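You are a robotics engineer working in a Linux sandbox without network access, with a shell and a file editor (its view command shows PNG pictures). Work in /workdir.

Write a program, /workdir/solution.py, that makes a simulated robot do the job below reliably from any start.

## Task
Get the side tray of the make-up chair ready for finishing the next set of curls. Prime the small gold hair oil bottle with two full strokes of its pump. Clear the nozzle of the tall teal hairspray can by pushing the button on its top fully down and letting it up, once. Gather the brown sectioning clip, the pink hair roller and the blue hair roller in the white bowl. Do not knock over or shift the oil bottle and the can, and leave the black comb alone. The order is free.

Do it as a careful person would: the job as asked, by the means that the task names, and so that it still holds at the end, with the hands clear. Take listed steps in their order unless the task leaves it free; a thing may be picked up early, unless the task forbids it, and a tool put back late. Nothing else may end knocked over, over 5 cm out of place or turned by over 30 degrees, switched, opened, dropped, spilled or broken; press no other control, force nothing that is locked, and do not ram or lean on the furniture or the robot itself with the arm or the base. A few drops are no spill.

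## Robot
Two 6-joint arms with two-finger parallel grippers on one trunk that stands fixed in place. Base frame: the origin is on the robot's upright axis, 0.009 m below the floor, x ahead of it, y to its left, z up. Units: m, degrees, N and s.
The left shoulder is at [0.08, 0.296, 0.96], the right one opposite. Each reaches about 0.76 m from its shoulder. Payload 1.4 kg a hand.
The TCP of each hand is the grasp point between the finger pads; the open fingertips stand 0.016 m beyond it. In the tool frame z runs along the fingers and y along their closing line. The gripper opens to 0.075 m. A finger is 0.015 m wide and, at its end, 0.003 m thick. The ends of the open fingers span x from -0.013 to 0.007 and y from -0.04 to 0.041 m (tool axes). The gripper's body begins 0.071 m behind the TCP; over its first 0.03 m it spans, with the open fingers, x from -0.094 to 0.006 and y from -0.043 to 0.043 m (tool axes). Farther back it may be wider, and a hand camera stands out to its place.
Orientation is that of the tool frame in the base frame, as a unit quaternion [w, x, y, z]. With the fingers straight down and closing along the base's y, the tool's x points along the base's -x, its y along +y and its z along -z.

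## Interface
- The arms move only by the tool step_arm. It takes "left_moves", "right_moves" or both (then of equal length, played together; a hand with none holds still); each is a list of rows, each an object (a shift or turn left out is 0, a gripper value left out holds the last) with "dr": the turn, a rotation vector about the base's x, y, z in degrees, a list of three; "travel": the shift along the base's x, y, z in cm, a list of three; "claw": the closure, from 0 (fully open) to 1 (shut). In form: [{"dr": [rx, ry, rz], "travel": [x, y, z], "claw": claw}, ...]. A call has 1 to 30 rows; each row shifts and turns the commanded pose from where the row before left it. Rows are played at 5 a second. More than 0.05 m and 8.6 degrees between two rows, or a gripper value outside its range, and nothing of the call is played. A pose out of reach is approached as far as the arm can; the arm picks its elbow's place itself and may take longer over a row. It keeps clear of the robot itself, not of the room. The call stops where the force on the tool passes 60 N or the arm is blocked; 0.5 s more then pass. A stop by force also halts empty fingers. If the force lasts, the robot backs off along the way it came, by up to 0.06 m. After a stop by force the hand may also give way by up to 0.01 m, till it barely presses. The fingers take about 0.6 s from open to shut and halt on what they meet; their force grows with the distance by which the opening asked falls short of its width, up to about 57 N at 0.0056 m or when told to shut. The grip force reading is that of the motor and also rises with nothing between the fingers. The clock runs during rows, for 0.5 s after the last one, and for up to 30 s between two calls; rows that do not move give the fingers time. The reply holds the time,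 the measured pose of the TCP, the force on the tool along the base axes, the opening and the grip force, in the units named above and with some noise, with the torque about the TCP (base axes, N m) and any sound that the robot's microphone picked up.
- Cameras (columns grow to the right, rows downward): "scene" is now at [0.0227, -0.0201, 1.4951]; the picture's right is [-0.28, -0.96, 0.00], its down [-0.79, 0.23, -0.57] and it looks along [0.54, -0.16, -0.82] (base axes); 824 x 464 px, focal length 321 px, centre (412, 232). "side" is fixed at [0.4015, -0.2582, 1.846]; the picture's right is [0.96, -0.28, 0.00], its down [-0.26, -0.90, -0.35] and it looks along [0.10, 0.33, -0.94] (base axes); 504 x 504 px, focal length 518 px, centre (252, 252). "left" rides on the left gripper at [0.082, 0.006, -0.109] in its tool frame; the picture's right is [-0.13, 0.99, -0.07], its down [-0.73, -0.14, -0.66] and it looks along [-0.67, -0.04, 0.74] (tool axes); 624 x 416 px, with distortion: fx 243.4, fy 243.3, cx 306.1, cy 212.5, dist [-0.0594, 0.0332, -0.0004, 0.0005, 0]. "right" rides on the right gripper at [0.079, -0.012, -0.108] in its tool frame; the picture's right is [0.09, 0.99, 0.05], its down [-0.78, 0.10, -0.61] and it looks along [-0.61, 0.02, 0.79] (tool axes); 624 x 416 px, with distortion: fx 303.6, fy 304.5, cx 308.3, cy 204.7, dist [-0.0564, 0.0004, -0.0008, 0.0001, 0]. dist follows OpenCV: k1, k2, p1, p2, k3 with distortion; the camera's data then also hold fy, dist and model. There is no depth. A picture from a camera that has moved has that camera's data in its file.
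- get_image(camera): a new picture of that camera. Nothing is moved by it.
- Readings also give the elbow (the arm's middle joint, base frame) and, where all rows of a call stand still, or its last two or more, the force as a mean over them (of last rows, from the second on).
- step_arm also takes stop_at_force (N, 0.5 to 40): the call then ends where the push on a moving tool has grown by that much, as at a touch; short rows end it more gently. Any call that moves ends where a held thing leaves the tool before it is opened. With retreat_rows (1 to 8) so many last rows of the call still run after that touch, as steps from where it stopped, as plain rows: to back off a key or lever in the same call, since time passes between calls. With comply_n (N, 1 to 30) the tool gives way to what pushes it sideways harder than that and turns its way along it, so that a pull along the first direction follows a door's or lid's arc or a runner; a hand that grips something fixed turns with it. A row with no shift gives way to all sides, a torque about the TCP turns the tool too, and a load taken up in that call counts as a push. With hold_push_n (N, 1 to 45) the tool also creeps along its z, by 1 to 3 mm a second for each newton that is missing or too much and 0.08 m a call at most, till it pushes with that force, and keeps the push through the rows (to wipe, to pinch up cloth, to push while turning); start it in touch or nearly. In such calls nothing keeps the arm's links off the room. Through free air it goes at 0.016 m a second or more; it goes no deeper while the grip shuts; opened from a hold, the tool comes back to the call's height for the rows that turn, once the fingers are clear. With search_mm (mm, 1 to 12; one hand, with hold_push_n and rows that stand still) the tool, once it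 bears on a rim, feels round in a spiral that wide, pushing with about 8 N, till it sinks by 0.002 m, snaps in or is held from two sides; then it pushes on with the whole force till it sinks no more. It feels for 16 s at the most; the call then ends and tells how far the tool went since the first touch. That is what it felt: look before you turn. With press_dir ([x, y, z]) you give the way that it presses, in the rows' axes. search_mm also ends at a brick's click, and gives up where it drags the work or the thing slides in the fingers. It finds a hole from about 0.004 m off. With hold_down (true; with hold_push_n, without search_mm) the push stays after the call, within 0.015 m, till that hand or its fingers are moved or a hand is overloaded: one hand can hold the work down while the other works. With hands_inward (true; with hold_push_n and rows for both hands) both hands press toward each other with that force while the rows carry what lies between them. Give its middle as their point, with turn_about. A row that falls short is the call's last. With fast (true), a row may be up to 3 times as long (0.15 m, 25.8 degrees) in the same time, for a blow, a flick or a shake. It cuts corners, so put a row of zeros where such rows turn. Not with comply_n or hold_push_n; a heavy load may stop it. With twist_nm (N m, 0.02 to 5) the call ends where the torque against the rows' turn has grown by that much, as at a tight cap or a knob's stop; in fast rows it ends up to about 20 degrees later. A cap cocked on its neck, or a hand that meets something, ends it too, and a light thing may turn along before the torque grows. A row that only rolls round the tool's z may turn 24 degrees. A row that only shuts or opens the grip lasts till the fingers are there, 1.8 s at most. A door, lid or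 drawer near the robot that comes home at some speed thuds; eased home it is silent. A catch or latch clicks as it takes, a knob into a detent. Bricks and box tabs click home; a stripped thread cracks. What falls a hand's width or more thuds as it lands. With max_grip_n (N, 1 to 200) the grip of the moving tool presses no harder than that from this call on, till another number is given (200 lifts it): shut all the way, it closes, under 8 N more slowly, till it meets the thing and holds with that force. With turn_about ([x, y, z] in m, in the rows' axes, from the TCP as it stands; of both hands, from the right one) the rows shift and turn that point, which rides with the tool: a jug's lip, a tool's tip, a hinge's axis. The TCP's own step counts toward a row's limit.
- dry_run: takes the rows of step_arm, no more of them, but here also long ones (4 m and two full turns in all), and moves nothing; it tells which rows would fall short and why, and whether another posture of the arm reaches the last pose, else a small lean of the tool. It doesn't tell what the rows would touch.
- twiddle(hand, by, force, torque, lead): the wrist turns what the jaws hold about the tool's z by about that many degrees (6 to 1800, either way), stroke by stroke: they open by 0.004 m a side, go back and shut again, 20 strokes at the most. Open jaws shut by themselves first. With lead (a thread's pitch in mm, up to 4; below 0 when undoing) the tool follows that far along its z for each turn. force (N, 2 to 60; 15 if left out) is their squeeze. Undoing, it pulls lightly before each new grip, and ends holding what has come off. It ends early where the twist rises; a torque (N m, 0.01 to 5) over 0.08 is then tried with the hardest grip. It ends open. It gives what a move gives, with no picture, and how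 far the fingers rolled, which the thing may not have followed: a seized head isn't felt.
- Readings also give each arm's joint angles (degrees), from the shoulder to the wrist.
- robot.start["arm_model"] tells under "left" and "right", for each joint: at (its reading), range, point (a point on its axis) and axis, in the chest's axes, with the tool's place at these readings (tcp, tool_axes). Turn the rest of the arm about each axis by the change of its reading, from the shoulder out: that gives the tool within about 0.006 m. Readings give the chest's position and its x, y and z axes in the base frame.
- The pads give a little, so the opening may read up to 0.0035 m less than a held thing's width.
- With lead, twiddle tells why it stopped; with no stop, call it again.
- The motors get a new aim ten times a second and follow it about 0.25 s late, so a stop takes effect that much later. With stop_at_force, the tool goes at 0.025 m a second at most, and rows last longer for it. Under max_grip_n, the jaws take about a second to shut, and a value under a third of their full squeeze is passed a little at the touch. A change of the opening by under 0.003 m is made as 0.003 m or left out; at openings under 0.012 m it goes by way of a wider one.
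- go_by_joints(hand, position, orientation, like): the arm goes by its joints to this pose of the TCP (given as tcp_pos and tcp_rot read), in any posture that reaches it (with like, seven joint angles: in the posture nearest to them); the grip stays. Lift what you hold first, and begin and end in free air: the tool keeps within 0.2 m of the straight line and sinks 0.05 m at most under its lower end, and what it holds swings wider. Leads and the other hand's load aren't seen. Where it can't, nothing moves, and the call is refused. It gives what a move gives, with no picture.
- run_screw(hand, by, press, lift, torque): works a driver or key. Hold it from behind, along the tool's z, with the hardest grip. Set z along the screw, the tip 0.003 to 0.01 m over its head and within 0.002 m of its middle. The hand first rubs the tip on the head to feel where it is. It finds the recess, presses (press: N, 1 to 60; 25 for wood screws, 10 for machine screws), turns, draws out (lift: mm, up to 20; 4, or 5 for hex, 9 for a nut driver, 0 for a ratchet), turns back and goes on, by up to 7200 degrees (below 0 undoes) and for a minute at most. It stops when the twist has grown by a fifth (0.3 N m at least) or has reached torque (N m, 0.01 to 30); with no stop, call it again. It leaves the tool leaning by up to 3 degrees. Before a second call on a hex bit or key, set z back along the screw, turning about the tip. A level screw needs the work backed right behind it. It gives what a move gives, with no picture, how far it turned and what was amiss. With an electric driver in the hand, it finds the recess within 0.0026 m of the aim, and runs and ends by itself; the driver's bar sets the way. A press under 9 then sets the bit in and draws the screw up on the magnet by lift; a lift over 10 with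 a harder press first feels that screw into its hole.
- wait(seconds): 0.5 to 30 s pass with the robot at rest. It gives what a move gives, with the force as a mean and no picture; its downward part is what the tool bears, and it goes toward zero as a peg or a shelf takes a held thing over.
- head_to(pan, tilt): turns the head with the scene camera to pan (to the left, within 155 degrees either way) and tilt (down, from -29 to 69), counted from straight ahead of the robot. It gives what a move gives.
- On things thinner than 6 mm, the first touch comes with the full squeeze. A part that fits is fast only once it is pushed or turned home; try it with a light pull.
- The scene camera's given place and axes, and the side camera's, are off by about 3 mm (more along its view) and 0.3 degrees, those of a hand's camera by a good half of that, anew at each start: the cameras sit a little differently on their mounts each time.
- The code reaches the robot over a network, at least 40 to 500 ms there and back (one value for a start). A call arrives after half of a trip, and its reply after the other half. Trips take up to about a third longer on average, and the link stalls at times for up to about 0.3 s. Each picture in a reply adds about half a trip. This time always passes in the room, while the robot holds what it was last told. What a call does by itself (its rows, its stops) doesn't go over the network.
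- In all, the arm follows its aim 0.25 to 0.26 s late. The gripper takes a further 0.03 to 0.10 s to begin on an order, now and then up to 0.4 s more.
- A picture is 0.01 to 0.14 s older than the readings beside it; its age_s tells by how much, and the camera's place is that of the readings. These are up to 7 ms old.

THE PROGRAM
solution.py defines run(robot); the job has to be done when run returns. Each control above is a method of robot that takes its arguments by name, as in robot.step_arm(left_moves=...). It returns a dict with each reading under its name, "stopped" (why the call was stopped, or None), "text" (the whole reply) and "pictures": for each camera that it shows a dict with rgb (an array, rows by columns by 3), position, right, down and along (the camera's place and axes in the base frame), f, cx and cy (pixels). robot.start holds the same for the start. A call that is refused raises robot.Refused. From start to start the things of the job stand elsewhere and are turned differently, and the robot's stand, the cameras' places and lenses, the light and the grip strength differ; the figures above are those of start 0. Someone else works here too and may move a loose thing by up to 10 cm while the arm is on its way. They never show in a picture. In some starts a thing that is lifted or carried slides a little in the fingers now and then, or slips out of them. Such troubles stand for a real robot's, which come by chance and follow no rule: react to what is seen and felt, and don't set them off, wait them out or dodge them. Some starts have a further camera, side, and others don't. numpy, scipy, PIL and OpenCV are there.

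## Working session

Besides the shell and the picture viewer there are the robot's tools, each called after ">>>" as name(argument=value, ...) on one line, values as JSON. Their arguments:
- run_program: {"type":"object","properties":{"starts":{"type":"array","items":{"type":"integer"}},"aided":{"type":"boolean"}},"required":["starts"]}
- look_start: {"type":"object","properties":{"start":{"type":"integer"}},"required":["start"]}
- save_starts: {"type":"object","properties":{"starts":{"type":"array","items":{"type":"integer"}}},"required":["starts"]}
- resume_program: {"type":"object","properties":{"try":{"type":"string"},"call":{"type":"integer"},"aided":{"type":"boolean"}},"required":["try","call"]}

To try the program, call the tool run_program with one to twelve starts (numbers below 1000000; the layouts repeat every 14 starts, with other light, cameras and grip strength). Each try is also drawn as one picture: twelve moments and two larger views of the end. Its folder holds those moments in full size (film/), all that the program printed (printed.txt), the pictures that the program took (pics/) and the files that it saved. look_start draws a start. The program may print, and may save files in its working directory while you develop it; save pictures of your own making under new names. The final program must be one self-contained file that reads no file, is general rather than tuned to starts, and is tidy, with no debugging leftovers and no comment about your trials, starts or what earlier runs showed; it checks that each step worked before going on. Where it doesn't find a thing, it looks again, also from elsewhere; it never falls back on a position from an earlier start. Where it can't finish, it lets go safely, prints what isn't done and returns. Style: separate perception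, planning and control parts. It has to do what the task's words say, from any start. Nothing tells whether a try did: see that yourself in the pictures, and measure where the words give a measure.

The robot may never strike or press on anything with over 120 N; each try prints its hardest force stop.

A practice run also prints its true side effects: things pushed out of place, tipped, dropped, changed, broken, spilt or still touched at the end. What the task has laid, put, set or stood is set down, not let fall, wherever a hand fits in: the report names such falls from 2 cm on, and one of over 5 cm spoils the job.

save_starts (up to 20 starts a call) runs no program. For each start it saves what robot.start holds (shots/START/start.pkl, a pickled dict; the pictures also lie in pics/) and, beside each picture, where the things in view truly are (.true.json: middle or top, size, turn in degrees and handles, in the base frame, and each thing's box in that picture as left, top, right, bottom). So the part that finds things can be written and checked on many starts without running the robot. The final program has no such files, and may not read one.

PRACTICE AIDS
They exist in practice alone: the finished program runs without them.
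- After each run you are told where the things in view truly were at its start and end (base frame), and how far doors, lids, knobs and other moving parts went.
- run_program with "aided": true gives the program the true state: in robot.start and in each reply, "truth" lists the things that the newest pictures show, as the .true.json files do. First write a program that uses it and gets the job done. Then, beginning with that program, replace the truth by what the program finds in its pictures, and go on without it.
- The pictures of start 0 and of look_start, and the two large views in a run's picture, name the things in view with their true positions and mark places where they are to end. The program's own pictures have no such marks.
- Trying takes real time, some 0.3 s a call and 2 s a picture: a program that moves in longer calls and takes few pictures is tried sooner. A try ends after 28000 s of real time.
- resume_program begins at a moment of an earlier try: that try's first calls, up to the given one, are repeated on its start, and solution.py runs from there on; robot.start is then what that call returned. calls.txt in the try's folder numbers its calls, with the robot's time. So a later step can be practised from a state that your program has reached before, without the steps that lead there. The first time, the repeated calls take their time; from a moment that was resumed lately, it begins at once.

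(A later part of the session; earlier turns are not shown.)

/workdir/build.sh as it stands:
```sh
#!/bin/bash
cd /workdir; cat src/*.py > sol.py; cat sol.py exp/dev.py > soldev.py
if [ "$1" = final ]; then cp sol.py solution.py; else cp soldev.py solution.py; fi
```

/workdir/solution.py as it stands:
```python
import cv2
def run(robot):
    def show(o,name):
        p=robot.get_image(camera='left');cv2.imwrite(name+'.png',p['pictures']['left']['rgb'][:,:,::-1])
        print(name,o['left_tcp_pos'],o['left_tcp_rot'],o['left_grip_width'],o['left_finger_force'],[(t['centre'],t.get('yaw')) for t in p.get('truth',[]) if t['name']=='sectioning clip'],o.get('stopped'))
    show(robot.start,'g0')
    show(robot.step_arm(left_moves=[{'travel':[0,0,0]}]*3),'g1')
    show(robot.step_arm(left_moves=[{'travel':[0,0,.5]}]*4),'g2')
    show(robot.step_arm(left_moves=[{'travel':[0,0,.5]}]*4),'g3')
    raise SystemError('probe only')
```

>>> resume_program(try="047_start227", call=146, aided=true)

```text
start 227: the program crashed; ended at 322 s after 7 calls; force stops 0; side effects: clip brown is still touched; clip brown jaw is still touched; picture: runs/049_start227/film.png
truly, at the start (base frame, m): oil pump middle [0.562, -0.165, 0.889], slid to -0.0 (shut 0.0, open 0.007); teal hairspray button middle [0.621, -0.138, 0.996], slid to -0.0 (shut 0.0, open 0.003); sectioning clip middle [0.638, 0.147, 0.766], turned 69.0 degrees; tint bowl middle [0.578, -0.007, 0.789], turned 51.0 degrees; small hair roller middle [0.539, 0.1, 0.773], turned 51.0 degrees; medium hair roller middle [0.542, 0.18, 0.776], turned 51.0 degrees; hair oil bottle middle [0.56, -0.164, 0.818], turned 81.0 degrees; firm hold hairspray can middle [0.621, -0.138, 0.872], turned 23.0 degrees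; brown clip jaw middle [0.649, 0.144, 0.766], turned to -0.0 degrees (shut 0.0, open 32.0); tail comb middle [0.695, 0.031, 0.761], turned 91.0 degrees
truly, at the end (base frame, m): oil pump middle [0.561, -0.166, 0.889], slid to -0.0 (shut 0.0, open 0.007); teal hairspray button middle [0.621, -0.138, 0.996], slid to -0.0 (shut 0.0, open 0.003); sectioning clip middle [0.635, 0.16, 0.787], turned 70.0 degrees; tint bowl middle [0.578, -0.007, 0.789], turned 51.0 degrees; small hair roller middle [0.575, 0.013, 0.777], turned 9.0 degrees; medium hair roller middle [0.585, -0.021, 0.78], turned 13.0 degrees; brown clip jaw middle [0.645, 0.157, 0.792], turned to -0.0 degrees (shut 0.0, open 32.0); tail comb middle [0.695, 0.031, 0.761], turned 91.0 degrees; firm hold hairspray can middle [0.621, -0.138, 0.872], turned 23.0 degrees; hair oil bottle middle [0.559, -0.166, 0.818], turned 80.0 degrees; make-up chair middle [0.915, -0.015, 0.607], turned 5.0 degrees
truly, parts that move: oil pump slides from 0 (shut) to 7 (open) mm: -0 at the start, -0 to 7 on the way, -0 at the end; teal hairspray button slides from 0 (shut) to 3 (open) mm: -0 at the start, -0 to 3 on the way, -0 at the end; brown clip jaw turns from 0 (shut) to 32 (open) degrees: -0 at the start, -0 to -0 on the way, -0 at the end
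g0 [0.6374, 0.1474, 0.7887] [0.254, -0.572, 0.778, -0.054] 0.0107 18.1 [([0.641, 0.156, 0.766], 70.0)] None
g1 [0.6374, 0.1474, 0.7887] [0.254, -0.572, 0.778, -0.054] 0.0107 18.2 [([0.641, 0.156, 0.766], 70.0)] None
g2 [0.6306, 0.1487, 0.7907] [0.246, -0.571, 0.782, -0.043] 0.0114 0.6 [([0.635, 0.16, 0.766], 70.0)] None
g3 [0.6305, 0.1492, 0.8123] [0.245, -0.571, 0.782, -0.042] 0.0104 17.3 [([0.635, 0.16, 0.787], 70.0)] None
Traceback (most recent call last):
  File "solution.py", line 10, in run
    raise SystemError('probe only')
SystemError: probe only
```

>>> resume_program(try="042_start213", call=127, aided=true)

```text
start 213: the program crashed; ended at 247 s after 7 calls; force stops 0; side effects: none; picture: runs/050_start213/film.png
truly, at the start (base frame, m): oil pump middle [0.562, -0.165, 0.889], slid to -0.0 (shut 0.0, open 0.007); teal hairspray button middle [0.621, -0.138, 0.996], slid to -0.0 (shut 0.0, open 0.003); sectioning clip middle [0.638, 0.147, 0.766], turned 69.0 degrees; tint bowl middle [0.578, -0.007, 0.789], turned 51.0 degrees; small hair roller middle [0.539, 0.1, 0.773], turned 51.0 degrees; medium hair roller middle [0.542, 0.18, 0.776], turned 51.0 degrees; hair oil bottle middle [0.56, -0.164, 0.818], turned 81.0 degrees; firm hold hairspray can middle [0.621, -0.138, 0.872], turned 23.0 degrees; brown clip jaw middle [0.649, 0.144, 0.766], turned to -0.0 degrees (shut 0.0, open 32.0); tail comb middle [0.695, 0.031, 0.761], turned 91.0 degrees
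truly, at the end (base frame, m): oil pump middle [0.562, -0.165, 0.889], slid to -0.0 (shut 0.0, open 0.007); teal hairspray button middle [0.621, -0.138, 0.996], slid to -0.0 (shut 0.0, open 0.003); sectioning clip middle [0.633, 0.15, 0.766], turned 67.0 degrees; tint bowl middle [0.576, -0.01, 0.789], turned 51.0 degrees; small hair roller middle [0.58, 0.008, 0.777], turned -15.0 degrees; medium hair roller middle [0.573, -0.031, 0.78], turned -7.0 degrees; brown clip jaw middle [0.643, 0.146, 0.766], turned to -0.0 degrees (shut 0.0, open 32.0); tail comb middle [0.695, 0.031, 0.761], turned 91.0 degrees; firm hold hairspray can middle [0.621, -0.138, 0.872], turned 23.0 degrees; hair oil bottle middle [0.56, -0.164, 0.818], turned 81.0 degrees; make-up chair middle [0.915, -0.015, 0.607], turned 5.0 degrees
truly, parts that move: oil pump slides from 0 (shut) to 7 (open) mm: -0 at the start, -0 to 7 on the way, -0 at the end; teal hairspray button slides from 0 (shut) to 3 (open) mm: -0 at the start, -0 to 3 on the way, -0 at the end; brown clip jaw turns from 0 (shut) to 32 (open) degrees: -0 at the start, -0 to -0 on the way, -0 at the end
g0 [0.6402, 0.149, 0.7835] [0.225, -0.539, 0.812, -0.016] 0.0132 12.1 [([0.636, 0.148, 0.766], 69.0)] None
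g1 [0.6403, 0.149, 0.7835] [0.225, -0.539, 0.812, -0.016] 0.0132 12.2 [([0.636, 0.148, 0.766], 69.0)] None
g2 [0.6389, 0.1497, 0.8035] [0.223, -0.539, 0.812, -0.015] 0.0 12.7 [([0.633, 0.15, 0.766], 67.0)] stopped in row 4 (left hand): the held thing left the tool; the commanded pose is now the measured one
g3 [0.6412, 0.1502, 0.8292] [0.229, -0.539, 0.81, -0.019] 0.0 12.7 [([0.633, 0.15, 0.766], 67.0)] None
Traceback (most recent call last):
  File "solution.py", line 10, in run
    raise SystemError('probe only')
SystemError: probe only
```

```bash
cd /workdir && ./build.sh final && md5sum solution.py sol.py exp/final_a.py && wc -l solution.py
```

```text
a9d92c90588ff2dac819498a494ef446  solution.py
a9d92c90588ff2dac819498a494ef446  sol.py
a9d92c90588ff2dac819498a494ef446  exp/final_a.py
1862 solution.py
```

```bash
cd /workdir && sed -n 1,520p exp/final_a.py
```

```text
"""Readies the side tray of the make-up chair.

Gives the oil bottle's pump two full strokes, pushes the hairspray button down once and
gathers both hair rollers and the sectioning clip in the bowl.

The parts of this file, in order: geometry, shapes, perception, planning, control, task.
Lengths are in metres and angles in radians, in the base frame unless said otherwise.
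"""

import copy
from collections import namedtuple
from dataclasses import dataclass, replace

import cv2
import numpy as np
from scipy.linalg import block_diag
from scipy.spatial.transform import Rotation

# ======================================================================================
# Geometry
# ======================================================================================

DEG = np.pi / 180
EX, EY, UP = np.eye(3)


def norm(vectors):
    return np.linalg.norm(vectors, axis=-1)


def unit(vectors):
    return vectors / np.maximum(norm(vectors), 1e-12)[..., None]


def dot(a, b):
    return (a * b).sum(-1)


def xyz(x, y, z):
    return np.stack(np.broadcast_arrays(x, y, z), -1).astype(float)


def heading(angle):
    return xyz(np.cos(angle), np.sin(angle), 0)


def bearing(vectors):
    return np.arctan2(vectors[..., 1], vectors[..., 0])


def ramp(value, zero, one):
    return np.clip((value - zero) / (one - zero), 0, 1)


def turn(axis, angle):
    """Rotation matrices about one unit axis, for any array of angles."""
    cross = np.cross(np.eye(3), axis)
    angle = np.asarray(angle, float)[..., None, None]
    return np.eye(3) + np.sin(angle) * cross + (1 - np.cos(angle)) * (cross @ cross)


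def inverse(rotations):
    return np.swapaxes(rotations, -1, -2)


def rotate(rotations, vectors):
    return (rotations @ vectors[..., None])[..., 0]


def rotation_vector(rotations):
    return Rotation.from_matrix(rotations).as_rotvec()


def turn_between(pose, other):
    return rotation_vector(other.rotation @ inverse(pose.rotation))


def combinations(*values):
    """One flat array for each argument; together they run through all combinations."""
    return [grid.ravel() for grid in np.meshgrid(*values, indexing="ij")]


def along_lines(corners, spacing):
    """Evenly spaced points on a polyline, and its direction at each."""
    corners = np.asarray(corners, float)
    points, tangents = [], []
    for a, b in zip(corners[:-1], corners[1:]):
        count = max(1, round(norm(b - a) / spacing))
        points.append(a + np.outer((np.arange(count) + 0.5) / count, b - a))
        tangents.append(np.tile(unit(b - a), (count, 1)))
    return np.vstack(points), np.vstack(tangents)


def segment_distance(points, a, b):
    share = np.clip((points - a) @ (b - a) / max((b - a) @ (b - a), 1e-12), 0, 1)
    return norm(points - a - share[..., None] * (b - a))


def box_distance(points, half_size):
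    """Signed distance from a box around the origin, in any number of dimensions."""
    excess = np.abs(points) - half_size
    return norm(np.maximum(excess, 0)) + np.minimum(excess.max(-1), 0)


class Pose(namedtuple("Pose", "position rotation")):
    """The place and the turn of a frame, or an array of many."""

    def to_base(self, points):
        return self.position[..., None, :] + points @ inverse(self.rotation)

    def to_own(self, points):
        return (points - self.position[..., None, :]) @ self.rotation

    def shifted(self, shift):
        return Pose(self.position + shift, self.rotation)

    def carrying(self, other):
        """The pose of something that has the other pose within this frame."""
        return Pose(self.position + rotate(self.rotation, other.position),
                    self.rotation @ other.rotation)

    def inverted(self):
        return Pose(-rotate(inverse(self.rotation), self.position), inverse(self.rotation))

    def pick(self, index):
        return Pose(self.position[index], self.rotation[index])


# ======================================================================================
# Shapes: what the things look like, each in its own frame
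# ======================================================================================

Outline = namedtuple("Outline", "points tangents visible")


class Wire:
    """Lines that look the same from everywhere."""

    def __init__(self, points, tangents):
        self.points, self.tangents = points, tangents

    def outline(self, eye):
        return Outline(self.points, self.tangents, np.ones(len(self.points), bool))

    def hides(self, points, eye):
        return np.zeros(points.shape[:-1], bool)


class Prism(Wire):
    """An anticlockwise polygon, drawn out along z."""

    def __init__(self, corners, height, spacing):
        points, tangents = along_lines([(x, y, 0) for x, y in corners + corners[:1]], spacing)
        super().__init__(np.vstack([points + UP * height / 2, points - UP * height / 2]),
                         np.vstack([tangents, tangents]))

    def outline(self, eye):
        facing = dot(np.cross(self.tangents, UP), unit(eye[..., None, :] - self.points)) > 0.1
        return Outline(self.points, self.tangents, facing | (self.points[:, 2] > 0))


class Turned:
    """A solid of revolution.

    Each row of the profile holds a radius, its place along the axis, the number of outline
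    points on that circle, and their number on the wall from there to the next row.
    """

    def __init__(self, profile, axes=np.eye(3)):
        self.radii, self.levels, on_circle, on_wall = np.array(profile).T
        self.axes = axes
        walls, circles = [], []
        for i, (radius, level) in enumerate(zip(self.radii, self.levels)):
            for k in range(int(on_circle[i])):
                circles.append((radius, level, 2 * np.pi * (k + 0.5) / on_circle[i]))
            for k in range(int(on_wall[i])):
                wider, higher = self.radii[i + 1] - radius, self.levels[i + 1] - level
                share = (k + 0.5) / on_wall[i]
                walls += [(radius + share * wider, level + share * higher, wider / higher, side)
                          for side in (-1, 1)]
        self.walls, self.circles = np.array(walls).T, np.array(circles).T

    def outline(self, eye):
        local = (eye @ self.axes)[..., None, :]
        radius, level, slope, side = self.walls
        cosine = (radius + slope * (local[..., 2] - level)) / norm(local[..., :2])
        out = heading(bearing(local) + side * np.arccos(np.clip(cosine, -1, 1)))
        points = [out * radius[:, None] + np.outer(level, UP)]
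        tangents = [out * slope[:, None] + UP]
        radius, level, angle = self.circles
        out = heading(bearing(local) + angle)
        points.append(out * radius[:, None] + np.outer(level, UP))
        tangents.append(np.cross(UP, out))
        exists = np.concatenate([np.abs(cosine) < 0.99, np.ones(out.shape[:-1], bool)], -1)
        points = np.concatenate(points, -2) @ self.axes.T
        tangents = np.concatenate(tangents, -2) @ self.axes.T
        return Outline(points, tangents, exists & ~self.hides(points, eye))

    def hides(self, points, eye):
        sight = unit(eye[..., None, :] - points) @ self.axes
        points = points @ self.axes
        hidden = np.zeros(sight.shape[:-1], bool)
        for distance in np.geomspace(0.002, 0.25, 20):
            probe = points + distance * sight
            radius = np.interp(probe[..., 2], self.levels, self.radii, 0, 0)
            hidden |= np.hypot(probe[..., 0], probe[..., 1]) < radius - 0.0002
        return hidden


class Vessel(Turned):
    """An upright solid of revolution that is hollow and open at the top."""

    def hides(self, points, eye):
        wall = np.interp(points[..., 2], self.levels, self.radii, 0, 0)
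        sight = eye[..., None, :] - points
        at_rim = points + sight * (self.levels[-1] - points[..., 2:]) / sight[..., 2:]
        return np.where(norm(points[..., :2]) < wall - 0.0005,
                        norm(at_rim[..., :2]) > self.radii[-1], super().hides(points, eye))


@dataclass(frozen=True, eq=False)
class Kind:
    """What is known of a thing before it is seen."""

    name: str
    shape: object
    tint: tuple = None          # its colour, as log(red / green) and log(blue / green)
    tinted: np.ndarray = None   # points that show in that colour; white if there is none
    rods: tuple = ()            # capsules (end, end, radius) that enclose it
    lift: float = 0.0           # height of its frame over what it rests on
    yaws: tuple = (0.0,)        # turns that have to be tried in a search
    width: float = 0.0          # between the fingers
    telling_share: float = 0.5  # so much of its outline has to show to tell it from others
    bright_line: bool = False   # its outline is a bright line instead of an edge


TRAY_HALF = np.array([0.245, 0.130])
TRAY_CORNER = 0.031
TRAY_WALL = 0.0235
TRAY_HEIGHTS = np.arange(0.68, 0.89, 0.02)
# The chair's side next to the tray, as capsules in the tray's frame, and its backrest.
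ARMREST = ((-0.165, 0.151, 0.134), (0.205, 0.151, 0.226), 0.024)
BACK_POST = ((-0.271, 0.151, 0.25), (-0.28, 0.151, 0.45), 0.024)
CHAIR_RODS = (ARMREST, BACK_POST,
              ((-0.25, 0.151, 0.15), (-0.165, 0.151, 0.134), 0.022),
              ((-0.26, 0.151, -0.1), (-0.268, 0.151, 0.25), 0.026),
              ((0.205, 0.151, 0.226), (0.268, 0.151, 0.21), 0.022),
              ((0.272, 0.151, -0.1), (0.272, 0.151, 0.2), 0.022),
              ((-0.25, 0.146, 0.015), (0.25, 0.146, 0.015), 0.012))
BACKREST = ((-0.29, 0.43, 0.35), (0.03, 0.26, 0.12))
# The inside of the bowl, as heights by radius.
BOWL_RADII = np.array([0.0, 0.034, 0.045, 0.053, 0.060, 0.063, 0.065])
BOWL_HEIGHTS = np.array([0.005, 0.005, 0.011, 0.018, 0.031, 0.045, 0.060])


def tray_rim():
    corners = []
    for quarter, signs in enumerate([(1, 1), (-1, 1), (-1, -1), (1, -1)]):
        centre = np.append((TRAY_HALF - TRAY_CORNER) * signs, TRAY_WALL)
        angles = (quarter + np.linspace(0, 1, 7)) * np.pi / 2
        corners.extend(centre + TRAY_CORNER * heading(angles))
    return Wire(*along_lines(corners + corners[:1], 0.009))


def roller(name, radius, tint):
    half = 0.0315
    shape = Turned([(radius, -half, 14, 10), (radius, half, 14, 0)], turn(EY, np.pi / 2))
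    tinted = xyz(*combinations(np.linspace(-0.026, 0.026, 5), [-0.6 * radius, 0.6 * radius], [0]))
    rods = (((radius / 2 - half, 0, 0), (half - radius / 2, 0, 0), radius + 0.001),)
    return Kind(name, shape, tint, tinted, rods, lift=radius + 0.001,
                yaws=tuple(np.arange(0, 180, 15) * DEG), width=2 * radius + 0.002)


def sectioning_clip():
    half = [(-0.0535, -0.0028), (0.019, -0.0065), (0.0525, -0.0135), (0.0535, -0.0105),
            (0.024, -0.004)]
    shape = Prism(half + [(x, -y) for x, y in reversed(half)], 0.012, 0.008)
    plate = along_lines([(-0.05, 0.001, 0.006), (0.019, 0.005, 0.006), (0.052, 0.012, 0.006)],
                        0.008)[0]
    rods = (((-0.048, 0, 0), (0.02, 0, 0), 0.0065), ((0.02, 0, 0), (0.049, 0.008, 0), 0.0065),
            ((0.02, 0, 0), (0.049, -0.008, 0), 0.0065))
    return Kind("brown sectioning clip", shape, (0.12, -0.05),
                np.vstack([plate, plate * (1, -1, 1)]), rods, lift=0.0065,
                yaws=tuple(np.arange(0, 360, 6) * DEG), width=0.011, telling_share=0.85)


TRAY = Kind("tray", tray_rim(), rods=CHAIR_RODS, bright_line=True)
BLUE_ROLLER = roller("blue hair roller", 0.0165, (-0.25, 0.09))
PINK_ROLLER = roller("pink hair roller", 0.0125, (0.25, 0.09))
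CLIP = sectioning_clip()
BOWL = Kind("white bowl",
            Vessel([(0.036, 0, 0, 2), (0.056, 0.015, 0, 4), (0.063, 0.03, 0, 4),
                    (0.066, 0.045, 0, 2), (0.068, 0.0595, 44, 0)]),
            tinted=0.05 * heading(np.arange(16) * np.pi / 8) + 0.05 * UP)
CAN = Kind("teal hairspray can",
           Turned([(0.0274, 0, 16, 16), (0.0274, 0.2, 0, 2), (0.0262, 0.207, 0, 2),
                   (0.0214, 0.215, 0, 2), (0.0155, 0.2214, 0, 0), (0.017, 0.2215, 16, 2),
                   (0.017, 0.227, 16, 0), (0.0095, 0.2271, 0, 5), (0.0087, 0.2458, 12, 0)]),
           (-0.15, 0.0), xyz(0, 0, np.linspace(0.09, 0.2, 12)),
           (((0, 0, 0), (0, 0, 0.2), 0.028), ((0, 0, 0.2), (0, 0, 0.237), 0.011)))
BOTTLE = Kind("gold hair oil bottle",
              Turned([(0.023, 0, 16, 10), (0.0206, 0.0905, 12, 0), (0.0136, 0.094, 14, 6),
                      (0.0136, 0.1165, 20, 0), (0.0079, 0.1166, 0, 6), (0.0077, 0.140, 14, 0)]),
              (0.09, -0.16), xyz(0, 0, np.linspace(0.01, 0.12, 12)),
              (((0, 0, 0), (0, 0, 0.085), 0.024), ((0, 0, 0.09), (0, 0, 0.127), 0.015)))
STANDING = (CAN, BOTTLE, BOWL)
LOOSE = (BLUE_ROLLER, PINK_ROLLER, CLIP)
BULKY = (*STANDING, BLUE_ROLLER, PINK_ROLLER)       # can be told from as far off as the head


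@dataclass(frozen=True)
class Plunger:
    """The part on top of a bottle or can that is pushed down."""

    name: str
    kind: Kind
    top: float          # its height at rest
    stroke: float
    strokes: int        # how many the task asks for
    force_step: float   # N by which the push grows between two looks
    most_force: float

    def top_of(self, thing):
        return thing.position + thing.scale * self.top * UP


PUMP = Plunger("oil pump", BOTTLE, top=0.140, stroke=0.007, strokes=2,
               force_step=7.0, most_force=46.0)
BUTTON = Plunger("hairspray button", CAN, top=0.2446, stroke=0.003, strokes=1,
                 force_step=4.0, most_force=26.0)


@dataclass(frozen=True, eq=False)
class Thing:
    """A kind of thing at a place. Position and yaw may be arrays of many places."""

    kind: Kind
    position: np.ndarray
    yaw: float = 0.0
    scale: float = 1.0

    def to_base(self, points):
        return self.position[..., None, :] + self.scale * points @ inverse(turn(UP, self.yaw))

    def to_own(self, points):
        return rotate(turn(UP, -self.yaw), points - self.position) / self.scale

    def changed(self, change):
        """The thing after a change of x, y, z, yaw and scale."""
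        return Thing(self.kind, self.position + change[:3], self.yaw + change[3],
                     self.scale + change[4])

    def rods(self):
        return [(*self.to_base(np.array([a, b])), radius * self.scale)
                for a, b, radius in self.kind.rods]


# The arm's joints: swing, shoulder, elbow, wrist pitch, wrist yaw, roll. Each turns about its
# axis and carries a link to the next; the last link ends at the TCP.
ARM_BASES = {"left": np.array([0.06, 0.3, 0.96]), "right": np.array([0.06, -0.3, 0.96])}
JOINT_AXES = np.array([UP, EY, EY, EY, EX, UP])
LINKS = np.array([(0.02, 0, 0), (0, 0, 0.264), (-0.06, 0, 0.245), (0, 0, 0.074), (0, 0, 0),
                  (0.044, 0, 0.1663)])
JOINT_LOW = np.array([-120, -80, 31, -82, -80, -112]) * DEG
JOINT_HIGH = np.array([120, 110, 160, 82, 80, 112]) * DEG
JOINT_RESERVE = np.array([5, 5, 8, 5, 5, 5]) * DEG      # beyond these limits, for corrections
STIFFNESS = np.array([80, 80, 80, 10, 10, 10])          # N m per radian that a joint trails its aim
FRICTION = np.array([0.22, 0.85, 0.45, 0.35, 0.35, 0.3]) * DEG      # a joint stops so far short
FLEX = 0.056            # the links give by this share of the joints' trail, unseen in the readings
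# An arm counts as blocked if a call ends with the hand much farther behind its aim than this,
HAND_TRAIL, HAND_TURN_TRAIL = 0.175, 29 * DEG
# or if a joint is farther behind than this for over half a second.
JOINT_TRAIL = 28.5 * DEG
ROBOT_PLATE = ((0.04, 0, 0.86), (0.13, 0.46, 0.035))    # middle and half size


def chain(side, joints):
    """The places of the six joints and the TCP, and the frame that follows each joint."""
    places = [np.broadcast_to(ARM_BASES[side], joints.shape[:-1] + (3,))]
    frames = [np.eye(3)]
    for i, (axis, link) in enumerate(zip(JOINT_AXES, LINKS)):
        frames.append(frames[-1] @ turn(axis, joints[..., i]))
        places.append(places[-1] + frames[-1] @ link)
    return np.stack(places, -2), np.stack(frames[1:], -3)


def pose_at(side, joints):
    places, frames = chain(side, joints)
    return Pose(places[..., -1, :], frames[..., -1, :, :])


def joints_at(side, pose):
    """The joints for a pose, elbow up. Out of reach, the elbow comes out beyond its limit."""
    wrist = pose.position - pose.rotation @ LINKS[5] - ARM_BASES[side]
    swing = bearing(wrist)
    local = turn(UP, -swing) @ pose.rotation
    pitch = np.arctan2(local[..., 0, 2], local[..., 2, 2]) % (2 * np.pi)
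    out = norm(wrist[..., :2]) - LINKS[0, 0] - LINKS[3, 2] * np.sin(pitch)
    up = wrist[..., 2] - LINKS[3, 2] * np.cos(pitch)
    upper, fore = norm(LINKS[1:3])
    cosine = (out ** 2 + up ** 2 - upper ** 2 - fore ** 2) / (2 * upper * fore)
    bend = np.arccos(np.clip(cosine, -1, 1))
    shoulder = np.arctan2(out, up) - np.arctan2(fore * np.sin(bend), upper + fore * np.cos(bend))
    elbow = bend - np.arctan2(LINKS[2, 0], LINKS[2, 2])
    return np.stack([swing, shoulder, elbow, pitch - shoulder - elbow,
                     -np.arcsin(np.clip(local[..., 1, 2], -1, 1)),
                     np.arctan2(local[..., 1, 0], local[..., 1, 1])], -1)


def within_range(joints):
    """The joints held to their ranges. Bending the elbow draws the hand in without lowering it."""
    low, high = JOINT_LOW - JOINT_RESERVE, JOINT_HIGH + JOINT_RESERVE
    too_straight = np.maximum(low[2] - joints[..., 2:3], 0)
    return np.clip(joints + too_straight * (0, -0.56, 1, -0.44, 0, 0), low, high)


def levers(side, joints, point):
    """How a point of the tool frame moves with each joint: one row for each joint."""
    places, frames = chain(side, joints)
    place = places[..., -1:, :] + rotate(frames[..., -1:, :, :], point)
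    return np.cross(rotate(frames, JOINT_AXES), place - places[..., :-1, :])


def joints_near(side, joints, pose):
    """The joints, changed a little to give a pose that is close to theirs."""
    now = pose_at(side, joints)
    axes = rotate(chain(side, joints)[1], JOINT_AXES)
    slopes = np.hstack([levers(side, joints, np.zeros(3)), 0.1 * axes])
    lack = np.append(pose.position - now.position, 0.1 * turn_between(now, pose))
    return joints + np.linalg.solve(slopes @ slopes.T + 0.03 ** 2 * np.eye(6), slopes @ lack)


def trail_per_newton(side, joints, point):
    """By how much each joint trails its aim when a point of the tool pushes down."""
    return -levers(side, joints, point)[..., 2] / STIFFNESS


def push_limits(side, joints, offsets, point, reserve=0.0):
    """Bounds on a downward push, for joints that are off their readings by the offsets.

    They are the hardest push that a call may end with, the hardest that may be held within a
    call, and the one that takes a joint's aim to the end of its range.
    """
    posture = joints + offsets
    trail = trail_per_newton(side, posture, point)
    shift = norm((trail[..., None] * levers(side, posture, np.zeros(3))).sum(-2))
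    twist = norm((trail[..., None] * rotate(chain(side, posture)[1], JOINT_AXES)).sum(-2))
    room = np.where(trail > 0, JOINT_HIGH - joints, joints - JOINT_LOW) + reserve
    utmost = 1 / ((1 + FLEX) * np.abs(trail) / np.maximum(room, 0.001)).max(-1)
    passing = JOINT_TRAIL / np.abs(trail).max(-1)
    lasting = np.min([HAND_TRAIL / shift, HAND_TURN_TRAIL / twist, 0.9 * passing], 0)
    return np.minimum([lasting, passing, utmost], utmost)


def tool_rotation(direction, tilt, roll=0.0):
    """Fingers that point down, swung forward by the tilt toward a compass direction."""
    return turn(UP, direction) @ turn(EY, np.pi - tilt) @ turn(UP, roll)


def beads(corners, radius, spacing):
    """Balls along a polyline, as rows of x, y, z and radius."""
    centres = np.vstack([corners[0], along_lines(corners, spacing)[0]])
    return np.column_stack([centres, np.full(len(centres), radius)])


FULL_OPENING = 0.075
# A finger's parts are given for the one on the tool's +y side, with the gripper shut.
FINGER_END = xyz(*combinations([-0.005, 0.0062], [0, 0.003], [0.016]))
FINGER_TIP = np.array([0.0005, 0.003, 0.0167])
FINGER_BACK = np.array([0.0, 0.0035, 0.0137])
FINGER_EDGE = np.array([(0, 0.0294, -0.045), (0.004, 0.0093, -0.0084), (0.0062, 0.003, 0.016),
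                        (0.0062, 0, 0.016), (-0.0049, 0, 0.016), (-0.0408, 0, -0.035)])
FINGER_HULL = np.array([(0.007, -0.001, 0.018), (0.007, 0.005, 0.018), (-0.01, -0.001, 0.016),
                        (-0.06, -0.001, -0.05), (-0.06, 0.034, -0.055), (0, 0.033, -0.043),
                        (0, 0.035, -0.075)])
PALM_HULL = xyz(*combinations([-0.05, 0.002], [-0.06, 0.06], [-0.058, -0.12]))
FINGER_BALLS = np.vstack([
    beads([(0.004, 0.001, 0.014), (0.002, 0.007, -0.008), (-0.002, 0.028, -0.046)], 0.0025, 0.008),
    beads([(-0.004, 0.001, 0.013), (-0.038, 0.005, -0.036), (-0.07, 0.008, -0.058)], 0.004, 0.012),
    beads([(-0.022, 0.01, -0.025), (-0.022, 0.024, -0.055)], 0.005, 0.012),
    beads([(-0.005, 0.024, -0.056), (-0.005, 0.024, -0.068), (-0.1, 0.018, -0.07)], 0.009, 0.016)])
PALM_BALLS = np.vstack([
    beads([(-0.006, 0.038, -0.085), (-0.088, 0.036, -0.085), (-0.088, -0.036, -0.085),
           (-0.006, -0.038, -0.085), (-0.006, 0.038, -0.085)], 0.015, 0.02),
    beads([(-0.044, 0, -0.115), (-0.044, 0, -0.19)], 0.038, 0.03),
    beads([(0.01, 0, -0.118), (0.06, 0, -0.118)], 0.015, 0.025),
    (0.089, 0, -0.118, 0.028)])
LINK_BALLS = {1: beads([(0, 0, 0.264), (0, 0, 0.05)], 0.055, 0.06),
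              2: beads([(-0.06, 0, 0), (-0.06, 0, 0.245)], 0.05, 0.05),
              3: beads([(-0.08, 0, 0.065), (-0.06, 0, 0.01), (0, 0, 0), (0, 0, 0.07)], 0.046, 0.04)}
NO_LOAD = np.empty((0, 4))


def both_fingers(rows, opening):
    """A finger's points or balls at this opening, and those of the other finger."""
    one, other = rows.copy(), rows.copy()
    one[:, 1] += opening / 2
    other[:, 1] = -one[:, 1]
    return one, other


def arm_rods(side, joints):
    """A few capsules that enclose an arm, for the other one to keep away from."""
    places, frames = chain(side, joints)
    palm, camera = Pose(places[-1], frames[-1]).to_base(xyz([-0.04, 0.085], 0, [-0.06, -0.118]))
    return [(places[1], places[2], 0.06), (places[2], places[3], 0.08), (places[3], palm, 0.085),
            (palm, camera, 0.035)]


def arm_balls(side, joints, opening, load=NO_LOAD):
    """Centres and radii of balls that stand for the arm, the hand and what it holds."""
    places, frames = chain(side, joints)
    hand = np.vstack([*both_fingers(FINGER_BALLS, opening), PALM_BALLS, load])
    groups = {**LINK_BALLS, 5: hand + (*LINKS[5], 0)}
    centres = [Pose(places[..., link, :], frames[..., link, :, :]).to_base(balls[:, :3])
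               for link, balls in groups.items()]
    return np.concatenate(centres, -2), np.vstack(list(groups.values()))[:, 3]


# ======================================================================================
```

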